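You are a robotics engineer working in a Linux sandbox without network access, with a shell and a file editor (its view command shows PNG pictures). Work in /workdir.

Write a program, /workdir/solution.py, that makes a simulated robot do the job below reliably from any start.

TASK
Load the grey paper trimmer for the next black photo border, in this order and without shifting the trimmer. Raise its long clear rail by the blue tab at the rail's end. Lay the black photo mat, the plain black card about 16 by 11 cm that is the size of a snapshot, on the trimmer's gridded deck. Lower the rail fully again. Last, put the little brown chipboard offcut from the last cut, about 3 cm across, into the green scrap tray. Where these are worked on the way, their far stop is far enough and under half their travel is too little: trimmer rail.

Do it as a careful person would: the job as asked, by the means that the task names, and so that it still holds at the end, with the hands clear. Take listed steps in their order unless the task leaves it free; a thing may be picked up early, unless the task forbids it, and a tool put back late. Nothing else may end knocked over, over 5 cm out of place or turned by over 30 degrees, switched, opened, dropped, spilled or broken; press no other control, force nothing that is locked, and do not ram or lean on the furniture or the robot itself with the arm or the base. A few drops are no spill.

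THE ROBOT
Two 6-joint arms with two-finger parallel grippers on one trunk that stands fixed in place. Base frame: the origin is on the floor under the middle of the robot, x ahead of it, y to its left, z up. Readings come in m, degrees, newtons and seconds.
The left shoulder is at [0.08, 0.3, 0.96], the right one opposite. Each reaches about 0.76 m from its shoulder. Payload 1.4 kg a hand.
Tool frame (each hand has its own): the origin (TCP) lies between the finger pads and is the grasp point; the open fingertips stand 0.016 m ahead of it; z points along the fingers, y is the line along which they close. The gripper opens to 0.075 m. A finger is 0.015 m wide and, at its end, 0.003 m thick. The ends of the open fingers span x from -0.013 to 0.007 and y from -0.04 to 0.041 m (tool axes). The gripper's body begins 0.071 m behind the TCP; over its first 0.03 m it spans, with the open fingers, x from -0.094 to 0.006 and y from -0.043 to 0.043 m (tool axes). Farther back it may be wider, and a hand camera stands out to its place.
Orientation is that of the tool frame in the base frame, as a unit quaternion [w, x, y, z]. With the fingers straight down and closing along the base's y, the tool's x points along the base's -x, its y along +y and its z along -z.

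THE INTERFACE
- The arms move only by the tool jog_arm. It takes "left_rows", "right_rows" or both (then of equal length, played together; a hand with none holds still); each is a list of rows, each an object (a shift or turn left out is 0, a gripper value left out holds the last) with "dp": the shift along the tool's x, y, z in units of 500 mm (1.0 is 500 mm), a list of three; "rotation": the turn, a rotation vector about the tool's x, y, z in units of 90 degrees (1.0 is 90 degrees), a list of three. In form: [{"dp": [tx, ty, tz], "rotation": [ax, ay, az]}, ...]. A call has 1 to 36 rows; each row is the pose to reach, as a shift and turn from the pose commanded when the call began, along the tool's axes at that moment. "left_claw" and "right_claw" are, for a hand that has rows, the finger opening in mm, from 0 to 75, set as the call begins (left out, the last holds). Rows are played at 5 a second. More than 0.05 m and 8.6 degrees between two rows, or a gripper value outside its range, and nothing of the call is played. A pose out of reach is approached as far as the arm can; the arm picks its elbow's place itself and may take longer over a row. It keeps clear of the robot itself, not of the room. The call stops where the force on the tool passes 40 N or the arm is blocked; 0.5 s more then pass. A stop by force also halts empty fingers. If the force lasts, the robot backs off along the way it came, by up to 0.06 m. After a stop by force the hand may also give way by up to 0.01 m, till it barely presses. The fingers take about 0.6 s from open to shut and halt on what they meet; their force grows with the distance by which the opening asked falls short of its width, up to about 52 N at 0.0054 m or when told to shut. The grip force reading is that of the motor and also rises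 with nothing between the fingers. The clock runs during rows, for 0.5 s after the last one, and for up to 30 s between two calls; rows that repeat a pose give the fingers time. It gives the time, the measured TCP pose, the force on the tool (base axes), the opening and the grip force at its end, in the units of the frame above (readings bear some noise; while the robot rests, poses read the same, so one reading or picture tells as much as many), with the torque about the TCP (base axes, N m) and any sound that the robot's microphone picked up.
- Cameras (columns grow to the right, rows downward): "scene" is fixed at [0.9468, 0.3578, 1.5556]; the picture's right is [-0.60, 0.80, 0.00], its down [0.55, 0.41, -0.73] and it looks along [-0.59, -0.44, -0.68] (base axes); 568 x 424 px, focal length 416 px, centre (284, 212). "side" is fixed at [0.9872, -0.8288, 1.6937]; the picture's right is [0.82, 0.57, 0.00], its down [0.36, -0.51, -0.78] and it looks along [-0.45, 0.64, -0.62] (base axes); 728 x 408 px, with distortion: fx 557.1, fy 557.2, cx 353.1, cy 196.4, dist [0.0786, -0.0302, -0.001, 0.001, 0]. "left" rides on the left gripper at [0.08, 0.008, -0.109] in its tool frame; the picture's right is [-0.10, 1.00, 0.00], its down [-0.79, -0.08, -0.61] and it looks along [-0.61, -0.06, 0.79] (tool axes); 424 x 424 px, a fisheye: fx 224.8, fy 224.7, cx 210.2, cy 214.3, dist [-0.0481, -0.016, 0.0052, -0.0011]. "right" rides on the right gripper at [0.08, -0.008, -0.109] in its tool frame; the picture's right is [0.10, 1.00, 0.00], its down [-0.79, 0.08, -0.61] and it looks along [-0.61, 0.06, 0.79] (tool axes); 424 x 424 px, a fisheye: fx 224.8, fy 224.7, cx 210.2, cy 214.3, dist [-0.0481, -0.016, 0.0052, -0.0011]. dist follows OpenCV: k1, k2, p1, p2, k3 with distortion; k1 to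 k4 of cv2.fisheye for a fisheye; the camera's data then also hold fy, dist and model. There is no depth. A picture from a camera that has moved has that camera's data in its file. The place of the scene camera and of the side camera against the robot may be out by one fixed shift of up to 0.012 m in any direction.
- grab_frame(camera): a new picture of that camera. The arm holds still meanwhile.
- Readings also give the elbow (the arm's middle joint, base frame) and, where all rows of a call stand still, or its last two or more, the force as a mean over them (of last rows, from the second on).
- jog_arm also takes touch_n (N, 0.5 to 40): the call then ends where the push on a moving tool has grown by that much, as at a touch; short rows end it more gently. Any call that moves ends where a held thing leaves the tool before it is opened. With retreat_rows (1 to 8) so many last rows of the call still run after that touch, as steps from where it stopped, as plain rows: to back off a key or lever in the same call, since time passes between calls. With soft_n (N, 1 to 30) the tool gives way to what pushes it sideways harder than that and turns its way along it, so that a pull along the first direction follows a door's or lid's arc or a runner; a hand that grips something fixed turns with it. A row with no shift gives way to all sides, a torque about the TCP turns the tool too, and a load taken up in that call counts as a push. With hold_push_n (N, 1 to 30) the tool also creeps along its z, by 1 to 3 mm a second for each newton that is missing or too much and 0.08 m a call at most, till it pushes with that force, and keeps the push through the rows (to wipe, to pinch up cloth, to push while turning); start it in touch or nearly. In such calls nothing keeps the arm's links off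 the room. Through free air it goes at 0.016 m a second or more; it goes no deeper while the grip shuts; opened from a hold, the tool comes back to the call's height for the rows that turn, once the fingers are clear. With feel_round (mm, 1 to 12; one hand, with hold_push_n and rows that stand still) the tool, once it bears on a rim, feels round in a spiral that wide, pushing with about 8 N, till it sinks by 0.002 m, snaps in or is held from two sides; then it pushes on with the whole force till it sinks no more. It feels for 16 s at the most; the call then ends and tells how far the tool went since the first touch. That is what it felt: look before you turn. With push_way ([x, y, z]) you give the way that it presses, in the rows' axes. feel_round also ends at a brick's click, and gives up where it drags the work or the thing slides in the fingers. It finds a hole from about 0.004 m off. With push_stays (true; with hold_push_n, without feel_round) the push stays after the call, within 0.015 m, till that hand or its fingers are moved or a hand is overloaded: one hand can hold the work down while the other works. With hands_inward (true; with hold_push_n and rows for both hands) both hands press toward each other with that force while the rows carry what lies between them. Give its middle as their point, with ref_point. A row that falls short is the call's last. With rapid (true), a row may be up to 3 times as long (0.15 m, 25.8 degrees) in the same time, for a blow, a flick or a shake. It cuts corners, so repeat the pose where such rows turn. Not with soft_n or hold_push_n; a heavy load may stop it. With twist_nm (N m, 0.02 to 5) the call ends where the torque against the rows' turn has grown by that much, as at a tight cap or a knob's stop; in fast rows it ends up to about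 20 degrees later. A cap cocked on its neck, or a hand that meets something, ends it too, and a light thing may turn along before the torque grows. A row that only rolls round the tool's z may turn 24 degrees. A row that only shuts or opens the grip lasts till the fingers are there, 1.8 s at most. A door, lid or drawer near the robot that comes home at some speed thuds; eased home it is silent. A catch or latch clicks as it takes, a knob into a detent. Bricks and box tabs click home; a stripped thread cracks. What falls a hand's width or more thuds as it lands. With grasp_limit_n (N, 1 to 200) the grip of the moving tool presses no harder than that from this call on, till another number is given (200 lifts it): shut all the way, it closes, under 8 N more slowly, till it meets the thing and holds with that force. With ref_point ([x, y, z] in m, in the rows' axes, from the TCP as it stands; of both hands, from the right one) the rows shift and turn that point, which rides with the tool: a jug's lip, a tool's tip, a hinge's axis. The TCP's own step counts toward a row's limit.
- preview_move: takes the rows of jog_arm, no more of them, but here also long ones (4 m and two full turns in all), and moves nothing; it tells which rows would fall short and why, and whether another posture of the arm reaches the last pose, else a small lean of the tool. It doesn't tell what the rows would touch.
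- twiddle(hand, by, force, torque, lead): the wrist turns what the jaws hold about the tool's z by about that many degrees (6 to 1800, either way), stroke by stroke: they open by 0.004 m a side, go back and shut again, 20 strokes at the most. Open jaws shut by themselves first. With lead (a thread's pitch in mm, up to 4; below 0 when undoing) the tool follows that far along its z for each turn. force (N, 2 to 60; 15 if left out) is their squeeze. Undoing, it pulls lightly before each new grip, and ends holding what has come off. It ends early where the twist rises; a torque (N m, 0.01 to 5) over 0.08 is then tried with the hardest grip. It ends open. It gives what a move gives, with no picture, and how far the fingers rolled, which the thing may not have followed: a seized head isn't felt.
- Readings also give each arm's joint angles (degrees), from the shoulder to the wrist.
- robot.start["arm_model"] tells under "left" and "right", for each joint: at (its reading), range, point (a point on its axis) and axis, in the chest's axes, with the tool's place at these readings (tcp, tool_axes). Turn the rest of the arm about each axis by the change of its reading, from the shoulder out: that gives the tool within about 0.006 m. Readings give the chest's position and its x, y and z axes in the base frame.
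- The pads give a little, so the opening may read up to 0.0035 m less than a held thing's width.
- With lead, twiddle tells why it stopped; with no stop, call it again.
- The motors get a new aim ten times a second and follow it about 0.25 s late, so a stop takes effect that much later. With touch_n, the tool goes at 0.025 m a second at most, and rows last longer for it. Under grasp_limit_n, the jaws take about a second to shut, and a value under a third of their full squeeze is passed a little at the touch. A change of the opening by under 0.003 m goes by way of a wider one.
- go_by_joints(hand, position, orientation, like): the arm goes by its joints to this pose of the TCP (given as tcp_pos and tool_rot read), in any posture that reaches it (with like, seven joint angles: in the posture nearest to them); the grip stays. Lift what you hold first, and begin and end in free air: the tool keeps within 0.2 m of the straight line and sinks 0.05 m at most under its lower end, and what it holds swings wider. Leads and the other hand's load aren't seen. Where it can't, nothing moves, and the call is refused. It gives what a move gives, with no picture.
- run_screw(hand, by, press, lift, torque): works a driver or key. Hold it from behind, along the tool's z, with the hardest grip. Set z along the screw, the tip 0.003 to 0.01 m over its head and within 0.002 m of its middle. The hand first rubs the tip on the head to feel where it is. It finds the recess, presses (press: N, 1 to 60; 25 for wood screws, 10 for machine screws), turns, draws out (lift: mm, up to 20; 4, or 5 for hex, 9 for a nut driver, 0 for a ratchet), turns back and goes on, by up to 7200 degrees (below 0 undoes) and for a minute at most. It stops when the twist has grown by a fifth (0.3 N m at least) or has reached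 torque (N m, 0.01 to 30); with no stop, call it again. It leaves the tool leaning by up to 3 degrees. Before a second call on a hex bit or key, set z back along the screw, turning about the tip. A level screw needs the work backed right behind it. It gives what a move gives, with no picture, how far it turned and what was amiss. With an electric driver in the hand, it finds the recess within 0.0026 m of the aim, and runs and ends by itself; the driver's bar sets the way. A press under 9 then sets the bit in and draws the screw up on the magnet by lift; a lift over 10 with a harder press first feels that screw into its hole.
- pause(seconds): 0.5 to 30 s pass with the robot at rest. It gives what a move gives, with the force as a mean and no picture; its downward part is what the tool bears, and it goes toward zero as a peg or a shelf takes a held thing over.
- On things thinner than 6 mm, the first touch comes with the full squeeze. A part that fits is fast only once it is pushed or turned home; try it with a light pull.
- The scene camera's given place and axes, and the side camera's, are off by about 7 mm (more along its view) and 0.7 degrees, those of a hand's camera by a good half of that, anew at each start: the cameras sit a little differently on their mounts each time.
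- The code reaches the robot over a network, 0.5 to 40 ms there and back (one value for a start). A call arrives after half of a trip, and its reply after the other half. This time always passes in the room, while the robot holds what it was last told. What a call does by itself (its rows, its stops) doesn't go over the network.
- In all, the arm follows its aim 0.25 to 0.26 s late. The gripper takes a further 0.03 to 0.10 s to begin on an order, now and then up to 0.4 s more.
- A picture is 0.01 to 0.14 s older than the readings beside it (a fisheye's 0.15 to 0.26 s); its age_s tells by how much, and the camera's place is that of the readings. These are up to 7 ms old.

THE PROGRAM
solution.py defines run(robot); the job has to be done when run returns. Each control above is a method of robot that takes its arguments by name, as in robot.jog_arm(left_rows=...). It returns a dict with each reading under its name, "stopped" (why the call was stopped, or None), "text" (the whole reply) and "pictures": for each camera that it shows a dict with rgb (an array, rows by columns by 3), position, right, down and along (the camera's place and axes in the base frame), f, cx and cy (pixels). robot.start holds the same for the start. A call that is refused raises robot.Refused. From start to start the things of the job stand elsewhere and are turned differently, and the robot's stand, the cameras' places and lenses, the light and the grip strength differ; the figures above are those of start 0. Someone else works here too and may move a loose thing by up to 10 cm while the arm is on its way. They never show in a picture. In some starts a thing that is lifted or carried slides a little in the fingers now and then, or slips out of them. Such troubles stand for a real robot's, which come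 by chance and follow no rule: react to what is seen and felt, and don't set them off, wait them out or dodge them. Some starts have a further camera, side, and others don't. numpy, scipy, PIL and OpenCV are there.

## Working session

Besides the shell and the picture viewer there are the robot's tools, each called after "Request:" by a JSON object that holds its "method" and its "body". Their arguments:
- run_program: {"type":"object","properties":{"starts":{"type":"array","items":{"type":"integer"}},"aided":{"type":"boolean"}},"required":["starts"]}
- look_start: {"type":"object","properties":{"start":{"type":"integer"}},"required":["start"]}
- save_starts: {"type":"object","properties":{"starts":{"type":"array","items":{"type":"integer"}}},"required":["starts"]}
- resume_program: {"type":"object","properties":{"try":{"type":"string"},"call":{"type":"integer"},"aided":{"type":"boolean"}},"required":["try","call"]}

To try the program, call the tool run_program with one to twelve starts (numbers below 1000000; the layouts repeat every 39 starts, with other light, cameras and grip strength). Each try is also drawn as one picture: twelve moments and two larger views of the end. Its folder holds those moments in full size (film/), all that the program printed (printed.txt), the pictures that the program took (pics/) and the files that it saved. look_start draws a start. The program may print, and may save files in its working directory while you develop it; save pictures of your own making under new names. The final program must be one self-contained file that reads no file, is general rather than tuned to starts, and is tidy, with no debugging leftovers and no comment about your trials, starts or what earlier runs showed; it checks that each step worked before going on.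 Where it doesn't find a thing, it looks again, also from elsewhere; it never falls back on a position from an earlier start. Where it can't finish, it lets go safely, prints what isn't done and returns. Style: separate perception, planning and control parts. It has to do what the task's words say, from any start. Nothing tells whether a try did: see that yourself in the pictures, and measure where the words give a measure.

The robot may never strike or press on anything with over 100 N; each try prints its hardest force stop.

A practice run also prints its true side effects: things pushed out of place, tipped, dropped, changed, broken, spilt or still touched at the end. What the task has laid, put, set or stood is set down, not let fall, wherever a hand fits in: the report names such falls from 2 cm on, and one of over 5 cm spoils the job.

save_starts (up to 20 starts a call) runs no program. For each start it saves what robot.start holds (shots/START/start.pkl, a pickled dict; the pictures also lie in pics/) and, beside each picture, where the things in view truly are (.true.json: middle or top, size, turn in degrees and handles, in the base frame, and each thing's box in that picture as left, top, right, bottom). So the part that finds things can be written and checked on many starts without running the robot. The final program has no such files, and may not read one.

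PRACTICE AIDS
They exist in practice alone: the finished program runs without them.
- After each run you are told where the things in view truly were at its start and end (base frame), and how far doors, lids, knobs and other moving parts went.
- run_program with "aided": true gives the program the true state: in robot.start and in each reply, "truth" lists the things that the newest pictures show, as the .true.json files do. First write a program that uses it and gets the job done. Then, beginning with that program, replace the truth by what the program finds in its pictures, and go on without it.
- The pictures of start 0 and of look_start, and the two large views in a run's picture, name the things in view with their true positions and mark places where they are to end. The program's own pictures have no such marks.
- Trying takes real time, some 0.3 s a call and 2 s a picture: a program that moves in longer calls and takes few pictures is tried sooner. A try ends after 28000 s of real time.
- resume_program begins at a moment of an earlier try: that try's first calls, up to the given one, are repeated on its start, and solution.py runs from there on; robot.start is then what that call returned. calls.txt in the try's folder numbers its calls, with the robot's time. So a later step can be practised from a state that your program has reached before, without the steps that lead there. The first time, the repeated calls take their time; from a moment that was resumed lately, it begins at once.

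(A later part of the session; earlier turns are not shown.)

```bash
cd /workdir && cat src/b_perception.py
```

```text
# ======================================================================================
# Perception
# ======================================================================================

# Points of an outline: where they lie, which way the outline runs there, which way is
# out, the change of colour on the way out, and whether it is a thin line or a border.
Edges = namedtuple("Edges", "points along outward colour thin")

# What the readings say of an arm: its joints, the side on which each joint's slack
# lies, and the finger opening.
ArmState = namedtuple("ArmState", "side q slack opening")

BRIGHTER, DARKER, LESS_BLUE = (0.45, 0.35, 0.2), (-0.45, -0.35, -0.2), (1.0, 0.0, -1.0)


def edge(a, b, outward, colour, thin=False, spacing=0.005):
    a, b = np.array(a, float), np.array(b, float)
    n = max(3, int(np.linalg.norm(b - a) / spacing))
    rows = [np.tile(value, (n, 1)) for value in (unit(b - a), unit(outward), colour)]
    return Edges(np.linspace(a, b, n + 2)[1:-1], *rows, np.full(n, thin))


def joined(parts):
    return Edges(*map(np.concatenate, zip(*parts)))


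def picked(edges, keep):
    return Edges(*(field[keep] for field in edges))


def outline(corners, colours):
    """The sides of an anticlockwise polygon, with one change of colour for each."""
    sides = zip(corners, np.roll(corners, -1, 0), colours)
    return joined([edge(a, b, cross(b - a, UP), colour) for a, b, colour in sides])


def deck_edges():
    colours = [(0, -0.3, -0.7), (0.3, 0, -1), (0, -1, 0), DARKER]
    return joined([outline(rectangle(DECK_X, DECK_Y), colours),
                   outline(rectangle(LABEL_X, LABEL_Y), [BRIGHTER] * 4)])


def tab_edges():
    return outline(rectangle(TAB_X, TAB_Y, TAB_Z[1]), [LESS_BLUE] * 4)


def grid_edges():
    return joined([edge([-0.09, y, 0], [0.045, y, 0], [0, 1, 0], BRIGHTER, True, 0.012)
                   for y in INCH_LINES_Y])


def mat_edges():
    edges = outline(centred_rectangle(MAT_SIZE), [BRIGHTER] * 4)
    edges.points[:, 2] = 0.0003 + MAT_BOW * (1 - (2 * edges.points[:, 0] / MAT_SIZE[0]) ** 2)
    return edges


def finger_edges(opening):
    """The fingers' outer contours as the hand camera sees them."""
    profile = np.array([[4.0, 15], [5.5, 6.3], [7.6, -5.2], [10.8, -15.5], [16.8, -30]]) / 1000
    parts = []
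    for side in (-1, 1):
        points = [[0.004, FINGERTIP[1] + side * (opening / 2 + t), z] for t, z in profile]
        parts += [edge(a, b, [0, side, 0], BRIGHTER, spacing=0.002)
                  for a, b in zip(points, points[1:])]
    return joined(parts)


def sample(image, pixels, interpolation=cv2.INTER_LINEAR):
    """The image's values at a two-dimensional array of pixel positions."""
    pixels = np.nan_to_num(pixels).clip(-9, 9999).astype(np.float32)
    return cv2.remap(image, pixels[..., 0], pixels[..., 1], interpolation)


def chroma(rgb):
    return -np.diff(np.log(rgb), axis=-1)


class View:
    """One picture, with its lens, its camera's pose and the state of the arm."""

    def __init__(self, name, picture, arm_state):
        self.name, self.arm = name, arm_state
        axes = np.column_stack([picture["right"], picture["down"], picture["along"]])
        self.stated = Pose(picture["position"], Rotation.from_matrix(axes).as_matrix())
        self.pose = self.stated
        self.focal = np.array([picture["f"], picture.get("fy", picture["f"])])
        self.centre = np.array([picture["cx"], picture["cy"]]) - 0.5
        self.fisheye = picture.get("model") == "fisheye"
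        self.dist = np.r_[picture.get("dist", []), np.zeros(5)]
        self.on_hand = name in SIDES
        self.spheres, self.confirmed = [], []
        self.free = np.zeros(picture["rgb"].shape[:2], np.uint8)
        self.free[3:-3, 3:-3] = 1
        if self.fisheye:
            rows, columns = np.indices(self.free.shape)
            radius = np.hypot(columns - self.centre[0], rows - self.centre[1])
            self.free[radius > self.focal[0]] = 0
        rgb = picture["rgb"].astype(np.float32) + 1
        self.rgb = rgb / np.float32(np.percentile(rgb[self.free > 0].mean(-1), 75))
        self.tones = cv2.GaussianBlur(np.sqrt(0.45 * self.rgb + 0.01), (0, 0), 0.8)
        hues = chroma(self.rgb[(self.free > 0) & (self.rgb[..., 0] > 0.5)])
        warmth = hues.sum(1) * (hues[:, 1] > 0)
        self.wood = np.median(hues[warmth >= 0.6 * np.percentile(warmth, 90)], axis=0)

    def unlike_wood(self, rgb):
        """How far colours are from that of the wood, which is also the chipboard's."""
        return np.linalg.norm(chroma(rgb) - self.wood, axis=-1) + (rgb[..., 0] < 0.3)

    def pixels(self, points):
        """Where points given in the camera's frame appear."""
        k, xy, depth = self.dist, points[..., :2], points[..., 2:]
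        if self.fisheye:
            r = np.linalg.norm(xy, axis=-1, keepdims=True) + 1e-12
            a = np.arctan2(r, depth)
            xy = xy / r * a * np.polyval([k[3], k[2], k[1], k[0], 1], np.minimum(a * a, 2))
        else:
            xy = (xy / np.maximum(depth, 1e-3)).clip(-3, 3)
            r2 = np.minimum((xy * xy).sum(-1, keepdims=True), 1)
            tangential = np.array([k[3], k[2]])
            xy = (xy * (np.polyval([k[4], k[1], k[0], 1], r2) + 2 * (xy @ tangential)[..., None])
                  + r2 * tangential)
        return xy * self.focal + self.centre

    def project(self, points):
        return self.pixels(self.pose.local(points))

    def hide_own_gripper(self, mount):
        half = self.arm.opening / 2
        finger = np.array([[0.005, half - 0.001, 0.018], [0.005, half + 0.005, 0.018],
                           [0.009, half + 0.028, -0.06], [-0.02, half + 0.043, -0.06],
                           [-0.04, half + 0.035, -0.07], [-0.045, half - 0.007, -0.06]])
        cover = np.zeros_like(self.free)
        for side in (-1, 1):
            corners = self.pixels(mount.local(finger * [1, side, 1])).astype(np.int32)
            cv2.fillConvexPoly(cover, cv2.convexHull(corners), 1)
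        left, top = (self.centre + self.focal * [-0.46, 0.34]).astype(int)
        cover[top:, left:left + int(self.focal[0])] = 1
        self.free[cv2.dilate(cover, np.ones((9, 9), np.uint8)) > 0] = 0

    def sees(self, points):
        """Which points of a two-dimensional array are in view and not behind the robot."""
        seen = sample(self.free, self.project(points), cv2.INTER_NEAREST) > 0
        eye = self.pose.p
        rays = points - eye + 1e-9
        first, second = (BEAM_LOW - eye) / rays, (BEAM_HIGH - eye) / rays
        enters, leaves = np.minimum(first, second).max(-1), np.maximum(first, second).min(-1)
        seen &= ~((enters < leaves) & (enters < 1) & (leaves > 0))
        directions = unit(rays)
        for centre, radius in self.spheres:
            offset = centre - eye
            seen &= offset @ offset - (directions @ offset) ** 2 > radius ** 2
        return seen

    def colours(self, points):
        """The colours at a two-dimensional array of points, and where they can be seen."""
        return sample(self.rgb, self.project(points)).clip(0.01), self.sees(points)


class World:
    """A joint estimate, with its covariance, of the things' places and of the errors in
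    the arm's readings and the cameras' mounts. Each picture refines all of it."""

    def __init__(self, start):
        self.kinematics = {side: Kinematics(start, side) for side in SIDES}
        self.mounts = {side: read_pose(start, side).inverse()
                       @ View(side, start["pictures"][side], None).stated for side in SIDES}
        self.x, self.covariance, self.slots = np.zeros(0), np.zeros((0, 0)), {}
        self.rail_angle = 0.0
        self.mat_on_deck = False
        self.tray = self.offcut = None
        for side in SIDES:
            self.declare((side, "offsets"), np.zeros(6), [0.012, 0.02, 0.02, 0.035, 0.03, 0.03])
            self.declare((side, "sag"), np.zeros(6), [1e-5, 0.002, 0.002, 0.01, 0.01, 0.005])
            self.declare((side, "slack"), np.zeros(6), [0.003, 0.001, 0.001, 0.001, 0.002, 0.004])
            self.declare((side, "base"), np.zeros(6), [0.007] * 3 + [0.015] * 3)
            self.declare((side, "mount"), np.zeros(6), [0.002] * 3 + [0.004] * 3)
        for camera in ("scene", "side"):
            self.declare(camera, np.zeros(6), [0.006] * 3 + [0.007] * 3)
        self.declare("table", [start["chest position"][2] - 0.2], [0.02])

    def declare(self, name, value, sigma):
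        """Add an unknown, or forget all that was known of it."""
        if name not in self.slots:
            self.slots[name] = slice(len(self.x), len(self.x) + len(value))
            self.x = np.pad(self.x, (0, len(value)))
            self.covariance = np.pad(self.covariance, (0, len(value)))
        slot = self.slots[name]
        self.x[slot] = value
        self.covariance[slot, :] = self.covariance[:, slot] = 0
        self.loosen(name, sigma)

    def loosen(self, name, sigma):
        self.covariance[self.slots[name], self.slots[name]] += np.diag(np.square(sigma))

    def over_trimmer(self, point):
        return outside(self.pose("trimmer").local(point), BASE_X, BASE_Y) < 0

    def ground(self, point):
        """The point of the table or of the deck that lies under a point."""
        return np.r_[point[:2], self.table_z + DECK_HEIGHT * self.over_trimmer(point)]

    def expect_mat(self, pose):
        self.mat_on_deck = self.over_trimmer(pose.p)
        self.declare("mat", [*pose.p[:2], pose.yaw], [0.006, 0.006, 0.05])

    def value(self, name, x=None):
        return (self.x if x is None else x)[self.slots[name]]

    @property
    def table_z(self):
        return self.value("table")[0]

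    def pose(self, name, x=None):
        """Where the trimmer, the mat or the table's edge (y into the table) lies."""
        value, table_z = self.value(name, x), self.value("table", x)[0]
        pose = Pose.flat(*value[:3], table_z)
        if name == "trimmer":
            return pose @ Pose(value[3] * UP, turn([value[4], 0, 0]))
        if name == "mat" and self.mat_on_deck:
            deck = self.pose("trimmer", x)
            return deck @ Pose.flat(*deck.local(pose.p)[:2], pose.yaw - deck.yaw)
        return pose

    def corrected(self, side, q, slack=0.0, x=None):
        """Where the tool truly is at these joint readings, and a point on each joint's axis."""
        offsets, sag, play, base = (self.value((side, name), x)
                                    for name in ("offsets", "sag", "slack", "base"))
        tool, points, jacobian = self.kinematics[side].chain(q)
        torque = self.kinematics[side].weight_torques(tool, points, jacobian)
        twist = jacobian @ (offsets + torque * sag + slack * play) + base
        twist[:3] += cross(base[3:], tool.p - points[0])
        return tool.nudged(twist), points

    def tool(self, state, x=None):
        return self.corrected(state.side, state.q, state.slack, x)[0]

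    def mount(self, side, x=None):
        return self.mounts[side].nudged(self.value((side, "mount"), x))

    def camera(self, view, x=None):
        if not view.on_hand:
            return view.stated.nudged(self.value(view.name, x))
        return self.tool(view.arm, x).nudged(self.value("wobble", x)) @ self.mount(view.name, x)

    def place_camera(self, view):
        if view.on_hand:
            self.declare("wobble", np.zeros(6), [0.0008] * 3 + [0.003] * 3)
        view.pose = self.camera(view)

    def edges_of(self, name, view):
        if name == "fingers":
            return finger_edges(view.arm.opening)
        if name == "mat":
            edges = mat_edges()
        elif name == "edge":
            edges = edge([-0.3, 0, 0], [0.5, 0, 0], [0, -1, 0], DARKER, spacing=0.008)
        else:
            edges = joined([deck_edges()] + [tab_edges()] * bool(self.rail_angle == 0)
                           + [grid_edges()] * view.on_hand)
        points = self.pose(name)(edges.points)
        keep = view.sees(points[None])[0]
        if name == "edge":
            keep &= np.abs(self.pose("trimmer").local(points)[:, 0]) > 0.14
        if name != "mat" and "mat" in self.slots:
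            keep &= (np.abs(self.pose("mat").local(points)[:, :2]) > MAT_SIZE / 2 + 0.01).any(1)
        return picked(edges, keep)

    def fit(self, view, names):
        """The estimate that best explains these things' outlines in the picture, or None."""
        self.place_camera(view)
        bodies = {name: self.edges_of(name, view) for name in names}
        bodies = {name: edges for name, edges in bodies.items() if len(edges.points) >= 10}
        return OutlineFit(self, view, bodies).best() if bodies else None

    def absorb(self, view, names):
        """Refine the estimate by a picture. Gives the things that were where expected."""
        names = [name for name in names if name in self.slots or name == "fingers"]
        while fit := self.fit(view, names):
            names = list(fit.agreement)
            worst = min(names, key=fit.agreement.get)
            if fit.agreement[worst] > 0.5:
                self.x, self.covariance = fit.x, fit.covariance
                view.pose = self.camera(view)
                return names
            names.remove(worst)
        return []


Fit = namedtuple("Fit", "x covariance score agreement")


class OutlineFit:
    """Moves a World's estimate until the outlines of some things meet a picture's edges."""

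    def __init__(self, world, view, bodies):
        self.world, self.view, self.bodies = world, view, bodies
        self.edges = joined(bodies.values())
        self.owner = np.repeat(list(bodies), [len(e.points) for e in bodies.values()])
        self.pixels = self.project(world.x)
        along = self.project(world.x, "along") - self.pixels
        outward = self.project(world.x, "outward") - self.pixels
        normals = unit(along)[:, ::-1] * [-1, 1]
        across = (normals * outward).sum(1)
        self.normals = normals * np.sign(across)[:, None]
        resolved = np.abs(across) > np.where(self.edges.thin, 0.5, 0.12)
        self.weights = np.linalg.norm(along, axis=1).clip(0.2, 1) * resolved
        steps = [self.project(world.x + 1e-6 * e) - self.pixels for e in np.eye(len(world.x))]
        self.slopes = np.stack(steps, -1) / 1e-6
        self.jacobian = np.einsum("pi,pin->pn", self.normals, self.slopes)

    def project(self, x, millimetre_step=None):
        camera, pixels = self.world.camera(self.view, x), []
        for name, edges in self.bodies.items():
            points = edges.points
            if millimetre_step:
                points = points + 0.001 * getattr(edges, millimetre_step)
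            if name == "fingers":
                points = self.world.mount(self.view.name, x).local(points)
            else:
                points = camera.local(self.world.pose(name, x)(points))
            pixels.append(self.view.pixels(points))
        return np.concatenate(pixels)

    def best(self):
        variance = ((self.jacobian @ self.world.covariance) * self.jacobian).sum(1)
        seeds = [self.world.x] + (self.likely_seeds() if np.percentile(variance, 85) > 9 else [])
        return max(map(self.refine, seeds), key=lambda fit: fit.score)

    def likely_seeds(self, count=6):
        """Random draws from the estimate whose outlines lie best on the blurred picture."""
        root = np.linalg.cholesky(self.world.covariance + 1e-14 * np.eye(len(self.world.x)))
        draws = 1.3 * np.random.default_rng(0).normal(size=(4000, len(root))) @ root.T
        use = np.flatnonzero(~self.edges.thin)[::2]
        pixels = self.pixels[use] + np.tensordot(draws, self.slopes[use], (1, 2))
        blurred, step = cv2.GaussianBlur(self.view.tones, (0, 0), 2), 3 * self.normals[use]
        change = sample(blurred, pixels + step) - sample(blurred, pixels - step)
        scores = (change * self.edges.colour[use]).sum(-1).clip(-0.03, 0.08) @ self.weights[use]
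        return list(self.world.x + draws[np.argsort(-scores)[:count]])

    def offsets(self, x, reach):
        """How far out the picture's edge lies from each point, and whether there is one."""
        steps = np.arange(-reach - 2, reach + 2.01, 0.5)
        pixels = self.project(x)[:, None] + self.normals[:, None] * steps[:, None]
        tone = (sample(self.view.tones, pixels) * self.edges.colour[:, None]).sum(-1)
        border = tone[:, 4:-2] - tone[:, 2:-4]
        line = np.minimum(tone[:, 6:], tone[:, :-6]) - tone[:, 3:-3]
        strength, steps = np.where(self.edges.thin[:, None], 2 * line, border), steps[3:-3]
        peak = np.argmax(strength * np.exp(-0.5 * (steps / reach) ** 2), 1)
        inner = peak.clip(1, len(steps) - 2)
        before, top, after = (strength[np.arange(len(peak)), inner + i] for i in (-1, 0, 1))
        between = (0.5 * (before - after) / (before - 2 * top + after - 1e-9)).clip(-1, 1)
        return steps[inner] + 0.5 * between, (peak == inner) & (top > 0.01)

    def refine(self, x):
        prior, J = np.linalg.inv(self.world.covariance), self.jacobian
        for reach in (8, 5, 3, 2):
            offsets, found = self.offsets(x, reach)
            noise, step = max(reach / 4, 0.6), np.zeros_like(x)
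            for _ in range(4):
                trust = found * self.weights / (1 + ((offsets - J @ step) / noise) ** 2) ** 2
                weighted = J.T * (0.2 * trust / noise ** 2)
                information = weighted @ J + prior
                step = np.linalg.solve(information, weighted @ offsets - prior @ (x - self.world.x))
            x = x + step
        offsets, found = self.offsets(x, 3)
        agrees = self.weights * (found & (np.abs(offsets) < 1.2))
        agreement = {name: agrees[self.owner == name].sum()
                     / (self.weights[self.owner == name].sum() + 1e-9) for name in self.bodies}
        surprise = (x - self.world.x) @ prior @ (x - self.world.x)
        covariance = np.linalg.inv(information)
        return Fit(x, (covariance + covariance.T) / 2, agrees.sum() - 0.3 * surprise, agreement)


class Plan:
    """A square map of a level plane, on which flat shapes are matched."""

    def __init__(self, centre, z, radius, cell):
        ticks = cell * np.arange(-round(radius / cell), round(radius / cell) + 1)
        x, y = np.meshgrid(centre[0] + ticks, centre[1] + ticks)
        self.points, self.cell = np.stack([x, y, np.full_like(x, z)], -1), cell

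    def vote(self, views, test):
        """From 1, where the colour passes the test in all views, to -1; 0 where unseen."""
        total = count = np.zeros(self.points.shape[:2])
        for view in views:
            rgb, seen = view.colours(self.points)
            total, count = total + seen * (2.0 * test(rgb) - 1), count + seen
        return (total / np.maximum(count, 1)).astype(np.float32)

    def stencils(self, size, yaw, rim):
        """Averaging kernels for the inside of a rectangle and for a band round it."""
        half = int((np.hypot(*size) / 2 + 1.5 * rim) / self.cell) + 1
        x, y = np.meshgrid(*[self.cell * np.arange(-half, half + 1)] * 2)
        c, s = np.cos(yaw), np.sin(yaw)
        out = np.maximum(np.abs(c * x + s * y) - size[0] / 2, np.abs(c * y - s * x) - size[1] / 2)
        return [(m / m.sum()).astype(np.float32) for m in (out < 0, (out > 0) & (out < rim))]

    def rectangles(self, votes, size, rim, count=1):
        """The rectangles best filled with votes and free of them round about: (score, pose)."""
        yaws, scores = np.arange(0, 180, 4) * DEG, []
        for yaw in yaws:
            inside, band = self.stencils(size, yaw, rim)
            scores.append(cv2.filter2D(votes, -1, (inside - band) / 2,
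                                       borderType=cv2.BORDER_CONSTANT))
        return self.peaks(np.array(scores), yaws, count, min(size) / 2)

    def peaks(self, scores, yaws, count, apart):
        best, found = scores.max(0), []
        for _ in range(count):
            cell = np.unravel_index(np.argmax(best), best.shape)
            x, y, z = self.points[cell]
            found.append((best[cell], Pose.flat(x, y, yaws[np.argmax(scores[:, *cell])], z)))
            best[np.linalg.norm(self.points - [x, y, z], axis=-1) < apart] = -np.inf
        return found


def is_grid(rgb):
    light = np.log(rgb.mean(-1))
    pattern = cv2.blur(np.abs(light - cv2.blur(light, (3, 3))), (5, 5))
    smooth = cv2.blur(rgb, (3, 3))
    return (smooth.max(-1) < 1.28 * smooth.min(-1)) & (light > -0.7) & (pattern > 0.008)


def is_black(rgb):
    return rgb.max(-1) < 0.42


def is_green(rgb):
    red, green, blue = np.moveaxis(rgb, -1, 0)
    return (green > 1.17 * red) & (blue > 0.7 * green) & (blue < 1.1 * green) & (green > 0.2)


def find_trimmer(world, views):
    """Enter the trimmer into the estimate, if one of the views shows it."""
    plan = Plan([0.4, 0.0], world.table_z + DECK_HEIGHT, 0.75, 0.004)
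    size, sigma = [np.ptp(DECK_X), np.ptp(DECK_Y)], [0.012, 0.012, 0.05, 0.001, 0.015]
    trials = []
    for _, guess in plan.rectangles(plan.vote(views, is_grid), size, 0.03, count=2):
        for yaw in (guess.yaw, guess.yaw + np.pi):
            value = [*guess.p[:2], yaw, DECK_HEIGHT, 0.0]
            world.declare("trimmer", value, sigma)
            fits = [world.fit(view, ["trimmer"]) for view in views]
            trials.append((sum(fit.score for fit in fits if fit), value))
    world.declare("trimmer", max(trials)[1], sigma)
    return any([world.absorb(view, ["trimmer"]) for view in views])


def find_mat(world, views):
    """Enter the mat into the estimate, if the views show a black card of just its size."""
    trimmer = world.pose("trimmer")
    plan = Plan(trimmer.p, world.table_z + DECK_HEIGHT / 2, 0.55, 0.003)
    for score, guess in plan.rectangles(plan.vote(views, is_black), MAT_SIZE, 0.015, count=3):
        trial = copy.deepcopy(world)
        trial.expect_mat(guess)
        fits = [fit for view in views if score > 0.45 and (fit := trial.fit(view, ["mat"]))]
        if fits and max(fits, key=lambda fit: fit.score).agreement["mat"] > 0.75 or score > 0.8:
            world.expect_mat(guess)
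            for view in views:
                world.absorb(view, ["mat"])
            return True
    return False


def find_table_edge(world, views):
    """Enter the table's edge on the side of the rail's tab into the estimate."""
    trimmer, mat = world.pose("trimmer"), world.pose("mat")
    lengths, depths = np.arange(-0.3, 0.6, 0.01), np.arange(-0.4, 0.03, 0.002)
    grid = np.stack([*np.meshgrid(lengths, depths), np.zeros((len(depths), len(lengths)))], -1)
    trials = []
    for yaw in trimmer.yaw + np.arange(-25, 25.1, 0.5) * DEG:
        frame = Pose.flat(*mat.p[:2], yaw, world.table_z)
        total = count = 0
        for view in views:
            rgb, seen = view.colours(frame(grid))
            wood = (rgb[..., 0] > 1.2 * rgb[..., 2]) & (rgb[..., 1] > rgb[..., 2])
            light, usable = np.log(rgb.mean(-1)), seen[4:] & seen[:-4]
            rise = (light[4:] - light[:-4]).clip(-0.2, 0.2) / 0.2
            total, count = total + (rise * usable * wood[4:]).sum(1), count + usable.sum(1)
        scores = total / (count + 20)
        trials.append((scores.max(), *frame([0, depths[scores.argmax() + 2], 0])[:2], yaw))
    world.declare("edge", max(trials)[1:], [0.005, 0.005, 0.015])
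    return any([world.absorb(view, ["edge"]) for view in views])


def find_tray(world, views):
    """Enter the tray where its outline, as each view would see it, is green."""
    plan = Plan(world.pose("trimmer").p, world.table_z + TRAY_HEIGHT / 2, 0.7, 0.004)
    score, guess = plan.rectangles(plan.vote(views, is_green), TRAY_SIZE + 0.01, 0.02)[0]
    if score < 0.5:
        return False
    plan = Plan(guess.p, guess.p[2], 0.15, 0.001)
    votes = [plan.vote([view], is_green) for view in views]
    corners = np.vstack([centred_rectangle(TRAY_SIZE, z) for z in (0, TRAY_HEIGHT)])

    def cover(value):
        box, total = Pose.flat(*value, world.table_z)(corners), 0
        for view, vote in zip(views, votes):
            eye = view.pose.p
            shadow = eye + (box - eye) * ((guess.p[2] - eye[2]) / (box[:, 2:] - eye[2]))
            cells = ((shadow - plan.points[0, 0])[:, :2] / plan.cell).clip(-999, 999)
            hull = cv2.convexHull(np.round(cells * 16).astype(np.int32))
            total += vote[cv2.fillConvexPoly(np.zeros(vote.shape, np.uint8), hull, 1, 8, 4) > 0].sum()
        return total

    value = np.array([*guess.p[:2], guess.yaw])
    for step in (4, 4, 4, 2, 2, 1, 1):
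        moves = np.array(list(itertools.product((0, -step, step), repeat=3))) * [0.001, 0.001, DEG]
        value = max(value + moves, key=cover)
    world.tray = Pose.flat(*value, world.table_z)
    return True


def measure_rail(world, views):
    """The rail's angle at which its tab is bluer than all round it, or None."""
    trimmer, angles = world.pose("trimmer"), np.arange(-1, 103, 0.2) * DEG
    corners = np.vstack([rectangle(TAB_X, TAB_Y, z) for z in TAB_Z])
    tabs = np.array([rail_pose(trimmer, angle)(corners) for angle in angles])
    scores = np.zeros(len(angles))
    for view in views:
        blueness = np.log(view.tones[..., 2] / view.tones[..., 0])
        for i in np.flatnonzero(view.sees(tabs).all(1)):
            hull = cv2.convexHull(view.project(tabs[i]).astype(np.float32))[:, 0]
            sides, middle = np.roll(hull, -1, 0) - hull, hull.mean(0)
            rim = hull + np.linspace(0.1, 0.9, 5)[:, None, None] * sides
            inner = sample(blueness, middle + 0.6 * (rim - middle)).mean(0)
            outer = sample(blueness, rim + 2.5 * unit(sides[:, ::-1] * [1, -1])).mean(0)
            lengths = np.linalg.norm(sides, axis=1)
            scores[i] += (inner - outer).clip(-0.1, 0.08) @ lengths / np.sqrt(lengths.sum())
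    best = np.flatnonzero(scores > 0.85 * scores.max())
    return angles[best[np.abs(best - scores.argmax()) < 15]].mean() if scores.max() > 0.2 else None


def offcut_stencils(cell, yaw):
    """For each side of the offcut, a kernel that gives how much lighter it is outside."""
    half = int(0.019 / cell)
    points = np.stack(np.meshgrid(*[cell * np.arange(-half, half + 1)] * 2), -1)
    corners, kernels = OFFCUT_OUTLINE @ turn(yaw * UP)[:2, :2].T, []
    for a, b in zip(corners, np.roll(corners, -1, 0)):
        along, out = (points - (a + b) / 2) @ unit(b - a), (points - a) @ (unit(b - a)[::-1] * [1, -1])
        length = (0.5 + (0.46 * np.linalg.norm(b - a) - np.abs(along)) / cell).clip(0, 1)
        outer, inner = (length * np.exp(-0.5 * ((out - at) / 0.0007) ** 2) for at in (0.0018, -0.0007))
        kernels.append((outer / outer.sum() - inner / inner.sum()).astype(np.float32))
    return kernels


def offcut_likeness(plan, view, yaws):
    """How much each place of a plan looks like the offcut, for each of its turns. On the wood,
    whose colour it shares, all four sides have to show round a plain inside; on
    anything else its colour tells."""
    def mean(image, width):
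        return cv2.blur(image.astype(np.float32), (int(width / plan.cell) | 1,) * 2)

    def spread(image, width):
        return np.sqrt(np.abs(mean(image ** 2, width) - mean(image, width) ** 2))

    rgb = view.colours(plan.points)[0]
    brown, light = view.unlike_wood(mean(rgb, 0.003)) < 0.15, np.log(rgb @ np.float32([0.6, 0.4, 0]))
    doubt = (0.3 * (view.unlike_wood(mean(rgb, 0.009)) - 0.05).clip(0) + 0.2 * mean(~brown, 0.025)
             + (spread(light, 0.008) - 0.025).clip(0) + 0.3 * (spread(light, 0.025) - 0.1).clip(0))
    for yaw in yaws:
        sides = np.clip([cv2.filter2D(light, -1, kernel) for kernel in offcut_stencils(plan.cell, yaw)], -0.1, 0.08)
        inside, band = plan.stencils(OFFCUT_SIZE, yaw, 0.012)
        on_wood = (sides.min(0) + sides.mean(0)) / 2 - doubt
        elsewhere = 0.2 * (cv2.filter2D(brown.astype(np.float32), -1, inside - 2 * band) - 0.5)
        yield cv2.dilate(np.maximum(on_wood, elsewhere), np.ones((3, 3), np.uint8))


def offcut_candidates(world, views, centre, radius, count=1):
    """The places on the table that look most like the offcut: (likeness, pose)."""
    cell, step = (0.001, 10 * DEG) if radius > 0.05 else (0.0005, 3 * DEG)
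    plan = Plan(centre, world.ground(centre)[2] + OFFCUT_THICKNESS / 2, radius, cell)
    yaws = np.arange(0, np.pi, step)
    on_table = world.pose("edge").local(plan.points)[..., 1] > 0
    total, weights = np.zeros((len(yaws), *on_table.shape), np.float32), 0.1
    for view in views:
        seen, rays = view.sees(plan.points), view.pose.p - plan.points
        sharpness = (0.045 * rays[..., 2] / np.linalg.norm(rays, axis=-1) ** 3).clip(0, 1)
        whole = cv2.blur(np.float32(seen & on_table), (int(0.025 / cell),) * 2) > 0.93
        for layer, likeness in zip(total, offcut_likeness(plan, view, yaws)):
            layer += sharpness * whole * likeness
        weights = weights + sharpness * whole
    return plan.peaks(total / weights, yaws, count, 0.02)


def find_offcut(world, views, near, radius=0.035, least=0.035):
    """Enter the offcut, if the views show it near a point."""
    likeness, pose = offcut_candidates(world, views, near, radius)[0]
    if likeness > least:
        world.offcut = Pose(world.ground(pose.p), pose.R)
    return likeness > least


def find_offcut_in_tray(world, views):
    """Whether a view shows a brown patch of the offcut's size on the tray's floor."""
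    plan = Plan(world.tray.p, world.table_z + TRAY_FLOOR, 0.12, 0.001)
    on_floor = outside(world.tray.local(plan.points), *spans(TRAY_SIZE)) < 0.002
    for view in views:
        rgb, seen = view.colours(plan.points)
        brown = seen & (view.unlike_wood(cv2.blur(rgb, (3, 3))) < 0.23)
        count, patches = cv2.connectedComponents(np.uint8(brown))
        for patch in (patches == label for label in range(1, count)):
            if 0.35 < patch.sum() * plan.cell ** 2 / OFFCUT_SIZE.prod() < 2 and on_floor[patch].all():
                return True
    return False
```

```bash
cd /workdir && cat src/c_planning.py
```

```text
# ======================================================================================
# Planning
# ======================================================================================

HOVER = 0.048 * UP
OVERHANG = 0.037
TAB_OPENING = 0.028
UPRIGHT = 45 * DEG


class Goal(namedtuple("Goal", "point R opening spot firmness margin",
                      defaults=(FINGERTIP, (20, 20, 20), 0.008))):
    """The tool's `spot` is to be at `point`. Each of its axes is drawn towards that of R
    with its own firmness, and all but the fingers' ends keep `margin` from everything."""

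    def shifted(self, shift):
        return self._replace(point=self.point + shift)

    def towards(self, other, share):
        swing = turn(share * turn_vector(other.R @ self.R.T))
        return other._replace(point=self.point + share * (other.point - self.point),
                              spot=self.spot + share * (other.spot - self.spot), R=swing @ self.R)


Posture = namedtuple("Posture", "q cost feasible")


def box(pose, xs, ys, zs):
    return pose @ Pose(np.mean([xs, ys, zs], axis=1)), np.ptp([xs, ys, zs], axis=1) / 2


def arm_hull(world, side, q, opening, tips=True):
    """The tool's pose, and spheres (x, y, z, radius) round the arm from the elbow on."""
    tool, joints = world.corrected(side, q)
    half = opening / 2
    ends = [[0.002, half + 0.002, 0.014, 0.003], [-0.006, half + 0.005, -0.02, 0.012]]
    paired = np.array([[0.002, half + 0.024, -0.06, 0.004], [-0.02, half + 0.031, -0.06, 0.004],
                       [-0.04, half + 0.028, -0.066, 0.004], [-0.005, 0.032, -0.082, 0.013],
                       [-0.044, 0.032, -0.082, 0.013], [-0.083, 0.032, -0.082, 0.013]] + ends * tips)
    middle = [[0.088, world.mounts[side].p[1], -0.12, 0.022], [0.04, 0, -0.12, 0.012],
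              [-0.07, 0, -0.095, 0.025], [-0.043, 0, -0.12, 0.037], [-0.043, 0, -0.165, 0.037]]
    hand = np.vstack([paired, paired * [1, -1, 1, 1], middle])
    hand[:, :3] = tool(hand[:, :3])
    wrist_motor = 1.8 * joints[4] - 0.8 * hand[-1, :3]
    links = np.vstack([wrist_motor, np.linspace(joints[3], joints[2], 5)])
    return tool, np.vstack([hand, np.c_[links, np.full(6, 0.043)]])


class Planner:
    """Postures and paths for one arm, among the things as they are known now."""

    # How far the joints keep from their limits, and the elbow from being straight.
    LOW_MARGIN, HIGH_MARGIN = np.radians([[4, 4, 24, 3, 10, 3], [4, 4, 6, 3, 10, 3]])
    BENT_ELBOW = 45 * DEG

    def __init__(self, world, side, other):
        self.world, self.side, self.kinematics = world, side, world.kinematics[side]
        self.low = self.kinematics.low + self.LOW_MARGIN
        self.high = self.kinematics.high - self.HIGH_MARGIN
        self.other_arm = arm_hull(world, other.side, other.q, other.opening)[1]
        poses, halves = zip(*self.obstacles())
        self.centres = np.array([pose.p for pose in poses])[:, None]
        self.axes, self.halves = np.array([pose.R for pose in poses]), np.array(halves)[:, None]

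    def obstacles(self):
        world = self.world
        yield box(Pose(np.zeros(3)), *zip(BEAM_LOW, BEAM_HIGH))
        for kinematics in world.kinematics.values():
            yield box(Pose(kinematics.points[0]), (-0.05, 0.05), (-0.05, 0.05), (-0.06, 0.08))
        if "edge" in world.slots:
            yield box(world.pose("edge"), (-2, 2), (0, 2), (-0.2, 0))
        else:
            yield box(Pose(world.table_z * UP), (-2, 2), (-2, 2), (-0.2, 0))
        if "trimmer" in world.slots:
            trimmer = world.pose("trimmer")
            yield box(trimmer, BASE_X, BASE_Y, (-DECK_HEIGHT, 0))
            yield box(trimmer, BASE_X, (0.13, BASE_Y[1]), (0, 0.015))
            if world.rail_angle is not None:
                yield box(rail_pose(trimmer, world.rail_angle), RAIL_X, (TAB_Y[0], HINGE[1]), TAB_Z)
        if world.tray:
            for side, wall in itertools.product((-1, 1), (0, 1)):
                extent = spans(TRAY_SIZE)
                extent[wall] = side * (TRAY_SIZE[wall] / 2 - np.array([0, 0.003]))
                yield box(world.tray, *extent, (0, TRAY_HEIGHT))

    def gaps(self, q, opening, tips=False):
        """The tool's pose and the free distance round each sphere of the arm."""
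        tool, hull = arm_hull(self.world, self.side, q, opening, tips)
        beyond = np.abs((hull[:, :3] - self.centres) @ self.axes) - self.halves
        to_boxes = np.linalg.norm(beyond.clip(0), axis=-1) + beyond.max(-1).clip(None, 0)
        to_arm = (np.linalg.norm(hull[:, :3] - self.other_arm[:, None, :3], axis=-1)
                  - self.other_arm[:, 3:] - 0.03)
        return tool, np.minimum(to_boxes.min(0), to_arm.min(0)) - hull[:, 3]

    def azimuth(self, point):
        x, y, _ = point - self.kinematics.points[0]
        return np.arctan2(y, x)

    def leaning(self, point, lean, roll=0.0):
        """The tool pointing down at a point, leaning away from the shoulder and rolled."""
        bearing = self.azimuth(point)
        pointing = np.sin(lean) * heading(bearing) - np.cos(lean) * UP
        return tool_axes(pointing, heading(bearing + np.pi / 2)) @ turn(roll * UP)

    def solve(self, goal, seed):
        """The posture near `seed` that meets the goal best."""
        def faults(q):
            tool, gaps = self.gaps(q, goal.opening)
            musts = 2000 * np.r_[tool(goal.spot) - goal.point, (goal.margin - gaps).clip(0)]
            wishes = ((tool.R - goal.R) * goal.firmness).ravel()
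            return musts, wishes, np.r_[0.2 * (q - seed), 5 * max(self.BENT_ELBOW - q[2], 0)]

        q = least_squares(lambda q: np.concatenate(faults(q)),
                          np.clip(seed, self.low + 1e-4, self.high - 1e-4),
                          bounds=(self.low, self.high), xtol=1e-4, ftol=1e-4, max_nfev=60).x
        musts, wishes, _ = faults(q)
        return Posture(q, wishes @ wishes, np.abs(musts).max() < 3)

    def posture(self, goal):
        """The best posture for the goal, whatever the arm's present one."""
        pose, seeds = Pose(goal.point - goal.R @ goal.spot, goal.R), []
        swivel = self.kinematics.axes[0, 2] * self.azimuth(pose([0, 0, -0.17]))
        for wrist in (0.9, -0.3):
            guess = np.array([swivel, 0.6, 1.5, wrist, np.pi / 2, 0])
            seeds.append(self.kinematics.inverse(pose, guess, self.low, self.high))
        return self.solve(goal, min(seeds, key=lambda seed: seed[1])[0])

    def along(self, goals, seed=None, step=0.02):
        """Postures along straight lines through the goals, or None where that cannot be done."""
        postures = [self.posture(goals[0]) if seed is None else self.solve(goals[0], seed)]
        for start, end in zip(goals, goals[1:]):
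            size = max(np.linalg.norm(end.point - start.point),
                       0.12 * np.linalg.norm(turn_vector(end.R @ start.R.T)))
            for share in np.linspace(0, 1, int(size / step) + 2)[1:]:
                if not postures[-1].feasible:
                    return None
                postures.append(self.solve(start.towards(end, share), postures[-1].q))
        return postures if postures[-1].feasible else None

    def transit(self, start, end, opening):
        """Waypoints in joint space from one posture to another through free air."""
        def room(q):
            return self.gaps(q, opening, tips=True)[1]

        needed = np.minimum(np.minimum(room(start), room(end)) - 0.003, 0.035)

        def clear(a, b):
            steps = np.linspace(a, b, int(np.abs(b - a).max() / 0.04) + 2)
            return all((room(q) > needed).all() for q in steps[::-1])

        rng = np.random.default_rng(0)
        for spread in np.linspace(0, 0.8, 400):
            via = np.clip((start + end) / 2 + spread * rng.normal(size=6), self.low, self.high)
            if clear(start, via) and clear(end, via):
                return [via, end]
        return None


def look_goal(planner, point, distance, lean, roll):
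    """The hand camera looking past the fingers at a point."""
    spot = planner.world.mounts[planner.side](distance * unit([0, -0.25, 1]))
    return Goal(point, planner.leaning(point, lean, roll), WIDE_OPEN, spot, (5, 5, 5), 0.04)


def rail_goal(trimmer, angle, finger):
    """The tab between the fingers, which come from the deck's side, and against the lower
    finger (-1) or the upper (1). There is so much play that they cannot drag the trimmer."""
    rail = rail_pose(trimmer, angle)
    dip = np.interp(angle, [3 * DEG, 40 * DEG], [27 * DEG, 8 * DEG])
    inward = np.interp(angle, [4 * DEG, 12 * DEG], [0.007, 0.01])
    point = rail([TAB_X[0], TAB_Y[0] + inward, np.interp(finger, [-1, 1], TAB_Z)])
    return Goal(point, rail.R @ tool_axes([np.cos(dip), 0.12, -np.sin(dip)], UP), TAB_OPENING,
                FINGERTIP + [0, finger * TAB_OPENING / 2, -0.015], (2, 5, 2), 0.006)


def plan_swing(trimmer, start, end):
    """Goals for turning the rail between two angles: the way in, the swing, the way out."""
    def finger(angle):
        # Near upright the rail has to be pulled down; lower, it sinks by its own weight.
        return -1 if end > start else np.interp(angle, [45 * DEG, 85 * DEG], [-1, 1])

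    def way_out(angle):
        loose = rail_goal(trimmer, angle + 1.2 * DEG * finger(angle), finger(angle))
        if angle > UPRIGHT:
            return [loose, loose.shifted(-0.075 * trimmer.R[:, 0])]
        rail = rail_pose(trimmer, angle)
        beside = loose.shifted(-0.03 * rail.R[:, 1])
        return [loose, beside, beside.shifted(0.06 * rail.R[:, 2])]

    angles = np.linspace(start, end, int(abs(end - start) / (3 * DEG)) + 2)
    return way_out(start)[::-1], [rail_goal(trimmer, a, finger(a)) for a in angles], way_out(end)


def sideways(bearing, dip, flip):
    """The tool pointing along a bearing and a little down, one finger over the other."""
    return tool_axes(np.cos(dip) * heading(bearing) - np.sin(dip) * UP, flip * UP)


Slide = namedtuple("Slide", "cost q goals target")


def plan_slide(planner, route, on_deck):
    """How shut fingertips can slide the mat through the poses of a route, or None."""
    trimmer, edge = planner.world.pose("trimmer"), planner.world.pose("edge")
    spots = itertools.product((0, 0.03, -0.03, 0.06, -0.06), (0, 0.038, -0.038), [0])
    best = None
    for spot, roll in itertools.product(sorted(spots, key=np.linalg.norm), (0, 1, -1)):
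        if best and np.linalg.norm(spot) > best.cost:
            break
        points = np.array([mat(spot) for mat in route])
        local = trimmer.local(points) * [1, 1, 0]
        if on_deck:
            points, supported = trimmer(local), outside(local, DECK_X, DECK_Y) < -0.003
        else:
            points[:, 2], supported = edge.p[2], outside(local, BASE_X, BASE_Y) > 0.03
        if not supported.all() or edge.local(points)[:, 1].min() < 0.012:
            continue
        first = Goal(points[0], planner.leaning(points[0], 0, roll), 0, FINGERTIP, (1, 1, 3), 0.015)
        posture = planner.posture(first)
        R = planner.gaps(posture.q, 0)[0].R
        goals = [first._replace(point=point, R=turn((mat.yaw - route[0].yaw) * UP) @ R, firmness=(6, 6, 6))
                 for point, mat in zip(points, route)]
        if path := planner.along([goals[0].shifted(HOVER), *goals], posture.q, 0.05):
            cost = np.linalg.norm(spot) + 0.004 * (posture.cost + path[-1].cost)
            if not best or cost < best.cost:
                best = Slide(cost, path[0].q, goals, route[-1])
    return best


def plan_slide_on_deck(planner):
    """A slide that brings the mat square onto the deck, if some of it lies there already."""
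    mat, trimmer = planner.world.pose("mat"), planner.world.pose("trimmer")
    yaw = mat.yaw + wrapped(trimmer.yaw - mat.yaw, np.pi / 2)
    middle = trimmer([0, trimmer.local(mat.p)[1].clip(-0.04, 0.02), 0])
    return plan_slide(planner, [mat, Pose.flat(*middle[:2], yaw, middle[2])], True)


def route_clearance(world, route):
    """The least distance from the sliding mat to the other things, once it is under way."""
    others = [world.pose("trimmer")(outline(rectangle(BASE_X, BASE_Y), [DARKER] * 4).points)]
    if world.tray:
        others.append(world.tray(outline(centred_rectangle(TRAY_SIZE), [DARKER] * 4).points))
    if world.offcut:
        others.append(world.offcut(np.c_[OFFCUT_OUTLINE, np.zeros(4)]))
    steps = np.vstack([np.linspace([*a.p[:2], a.yaw], [*b.p[:2], a.yaw + wrapped(b.yaw - a.yaw)], 15)
                       for a, b in zip(route, route[1:])])
    gaps = [outside(Pose.flat(*step).local(np.vstack(others)), *spans(MAT_SIZE)).min() for step in steps]
    return min(gaps) - min(gaps[0] - 0.002, 0.006)


def plan_slide_to_edge(planner):
    """A slide past the other things to where the mat overhangs the table and can be pinched."""
    world = planner.world
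    edge = world.pose("edge")
    mat = edge.inverse() @ world.pose("mat")
    (x, y, _), trimmer_x = mat.p, edge.local(world.pose("trimmer").p)[0]
    away, square = np.sign(x - trimmer_x), mat.yaw - wrapped(mat.yaw, np.pi)
    end_y = MAT_SIZE[1] / 2 - OVERHANG
    for end_x in trimmer_x + away * np.array([0.21, 0.23, 0.25, 0.28]):
        wide_x = x + away * 0.04
        detours = ([], [(x, end_y)], [(end_x, y)], [(wide_x, y), (wide_x, end_y)])
        routes = [[edge @ mat, *(edge @ Pose.flat(*point, square) for point in [*vias, (end_x, end_y)])]
                  for vias in detours]
        routes = [route for route in routes if route_clearance(world, route) > 0]
        if routes and plan_pinch(planner, routes[0][-1]):
            for route in routes:
                if slide := plan_slide(planner, route, False):
                    return slide
    return None


def overhang(edge, mat, along):
    """How far the mat stands out over the table's edge at a place along that edge."""
    depths = np.arange(0, 0.12, 0.0005)
    points = mat.local(edge([[along, -depth, 0] for depth in depths]))
    return depths[outside(points, *spans(MAT_SIZE)) < 0].max(initial=0)


def wedge_goals(R, far_side, width, bite):
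    """The stages in which the fingers shut on the mat's overhang. It stays wedged between the
    lower finger and the upper one's tip, and tilts up about its far side to lie along them."""
    flip, incline = np.sign(R[2, 1]), np.arccos(abs(R[2, 1]))
    inward, goals = unit(flip * R[:, 1] * [1, 1, 0]), []
    for slope in np.linspace(0, incline, int(incline / (9 * DEG)) + 2):
        tilt = max(slope - 12 * DEG, slope / 3) + 1.5 * DEG
        gap = bite * np.sin(incline - slope) + 0.001
        goals.append(Goal(far_side + (width - bite) * (np.sin(tilt) * UP - np.cos(tilt) * inward), R,
                          gap, FINGERTIP + [0, flip * gap / 2, 0], (30, 30, 30), 0.01))
    return goals[:-1] + [goals[-1]._replace(opening=0)]


Pinch = namedtuple("Pinch", "q way_in stages held")


def plan_pinch(planner, mat):
    """How to take the overhanging mat, with the fingers as level as the room allows. Or None."""
    def cost(choice):
        incline, slant, offset, _ = choice
        return incline + 0.5 * abs(slant) + 400 * abs(offset)

    edge = planner.world.pose("edge")
    middle, far = edge.local(mat.p)[0], edge.local(mat(centred_rectangle(MAT_SIZE)))[:, 1].max()
    choices = itertools.product((12, 24, 34, 43, 52, 60), (0, -20, 20), (0, 0.033, -0.033), (1, -1))
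    for choice in sorted(choices, key=cost):
        (incline, slant), (offset, flip) = np.radians(choice[:2]), choice[2:]
        free = overhang(edge, mat, middle + offset)
        bite = min(0.03, (free - 0.007) / np.cos(incline) ** 2, free + 0.003)
        if bite < 0.019 / np.sqrt(np.cos(incline)):
            continue
        flat = sideways(edge.yaw + np.pi / 2 + slant, 0, flip)
        R = turn(-incline * edge.R[:, 0]) @ flat
        stages = wedge_goals(R, edge([middle + offset, far, 0]), far + free, bite)
        around = stages[0]._replace(opening=stages[0].opening + 0.03)
        before = around.shifted(-(bite * np.cos(incline) + 0.012) * R[:, 2])
        posture = planner.posture(before)
        if not posture.feasible or posture.cost > 8:
            continue
        above = before.shifted(HOVER)._replace(firmness=(8, 4, 4))
        path = planner.along([before, above], posture.q, 0.03)
        taken = path and planner.along([before, around, stages[-1]], posture.q, 0.03)
        rim = FINGERTIP - [0, 0, bite * (1 + np.cos(incline)) / 2]
        held = Pose(edge([middle + offset, -free, 0]) - flat @ rim, flat).inverse() @ mat
        if taken and plan_carry(planner, taken[-1].q, held):
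            return Pinch(path[-1].q, [above, before, around], stages, held)
    return None


def plan_carry(planner, q, held):
    """Goals that carry the mat, whose pose in the tool frame is `held`, low over the table
    until it touches the middle of the deck, and those that let it down and leave. Or None."""
    tool, trimmer = planner.gaps(q, 0)[0], planner.world.pose("trimmer")
    flip = np.sign(tool.R[2, 1])
    bearing = tool.yaw - flip * np.pi / 2
    skew = (Pose(np.zeros(3), sideways(0, 0, flip)) @ held).yaw
    far_side = np.r_[held.p[:2], held(centred_rectangle(MAT_SIZE))[:, 2].max()]
    now = Goal(tool(far_side), tool.R, 0, far_side, (15, 3, 3), 0.01)
    raised = now._replace(point=np.r_[now.point[:2], trimmer.p[2] + 0.016],
                          R=sideways(bearing, 12 * DEG, flip))
    options = []
    for quarter in range(4):
        swing = wrapped(trimmer.yaw + quarter * np.pi / 2 - skew - bearing)
        ahead, flat = heading(bearing + swing), sideways(bearing + swing, 0, flip)
        # The finger under the mat draws it back a little as it is pulled out.
        laid = Pose(trimmer.p - flat @ held.p + 0.008 * ahead, flat)
        over = raised._replace(point=laid(far_side) + 0.016 * UP,
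                               R=sideways(bearing + swing, 14 * DEG, flip))
        down = Goal(laid(FINGERTIP) + 0.015 * UP, sideways(bearing + swing, 25 * DEG, flip), 0.018,
                    FINGERTIP, (18, 6, 6), 0.003)
        path = planner.along([now, raised, over, down], q, 0.04)
        if path and path[-1].cost < 20:
            R = planner.gaps(path[-1].q, 0)[0].R
            height = (far_side - FINGERTIP)[2] * np.sin(np.arcsin(-R[2, 2]) - 15 * DEG)
            touching, back = down.shifted(max(height - 0.015, 0) * UP), down.shifted(-0.035 * ahead)
            cost = path[-1].cost + 2 * abs(swing) + 5 * (quarter % 2 == 0)
            options.append((cost, [now, raised, over, touching], [touching, down, back, back.shifted(HOVER)]))
    return min(options, key=lambda option: option[0])[1:] if options else None


Pick = namedtuple("Pick", "cost q goal")


def plan_pick(planner):
    """The best way to set both fingertips on the table, one on each side of the offcut."""
    offcut, picks = planner.world.offcut, []
    for (normal, width), flip, slant in itertools.product(OFFCUT_GRIPS, (0, np.pi), (0, -0.25, 0.25)):
        R = tool_axes(-UP, heading(offcut.yaw + normal + flip + slant))
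        goal = Goal(offcut.p, R, width + 0.013 + 0.012 * abs(slant), FINGERTIP, (0, 120, 2), 0.01)
        posture = planner.posture(goal)
        above = planner.solve(goal.shifted(HOVER), posture.q)
        if posture.feasible and above.feasible and posture.cost < 6:
            tips = planner.gaps(planner.solve(goal.shifted(0.012 * UP), posture.q).q, goal.opening, True)[1]
            cost = posture.cost + 80 * width + 4 * abs(slant) + 600 * max(0.008 - tips.min(), 0)
            picks.append(Pick(cost, above.q, goal))
    return min(picks, key=lambda pick: pick.cost, default=None)


def plan_drop(planner, q):
    """Goals that take the held offcut over the tray's wall and down to its floor. Or None."""
    tray, tool = planner.world.tray, planner.gaps(q, 0)[0]
    here = Goal(tool(FINGERTIP), tool.R, 0.025, FINGERTIP, (1, 3, 3), 0.008)
    nearer = -heading(planner.azimuth(tray.p)) @ tray.R * np.r_[TRAY_SIZE / 2 - 0.03, 0]
    for shift in (0, 0.5, 1, -0.5, -1):
        floor = tray(shift * nearer + (TRAY_FLOOR + 0.002) * UP)
        swing = turn((planner.azimuth(floor) - planner.azimuth(here.point)) * UP)
        down = here._replace(point=floor, R=swing @ tool.R)
        goals = [here, down.shifted(HOVER - (floor - tray.p) * UP), down]
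        if planner.along(goals, q, 0.04):
            return goals
    return None
```

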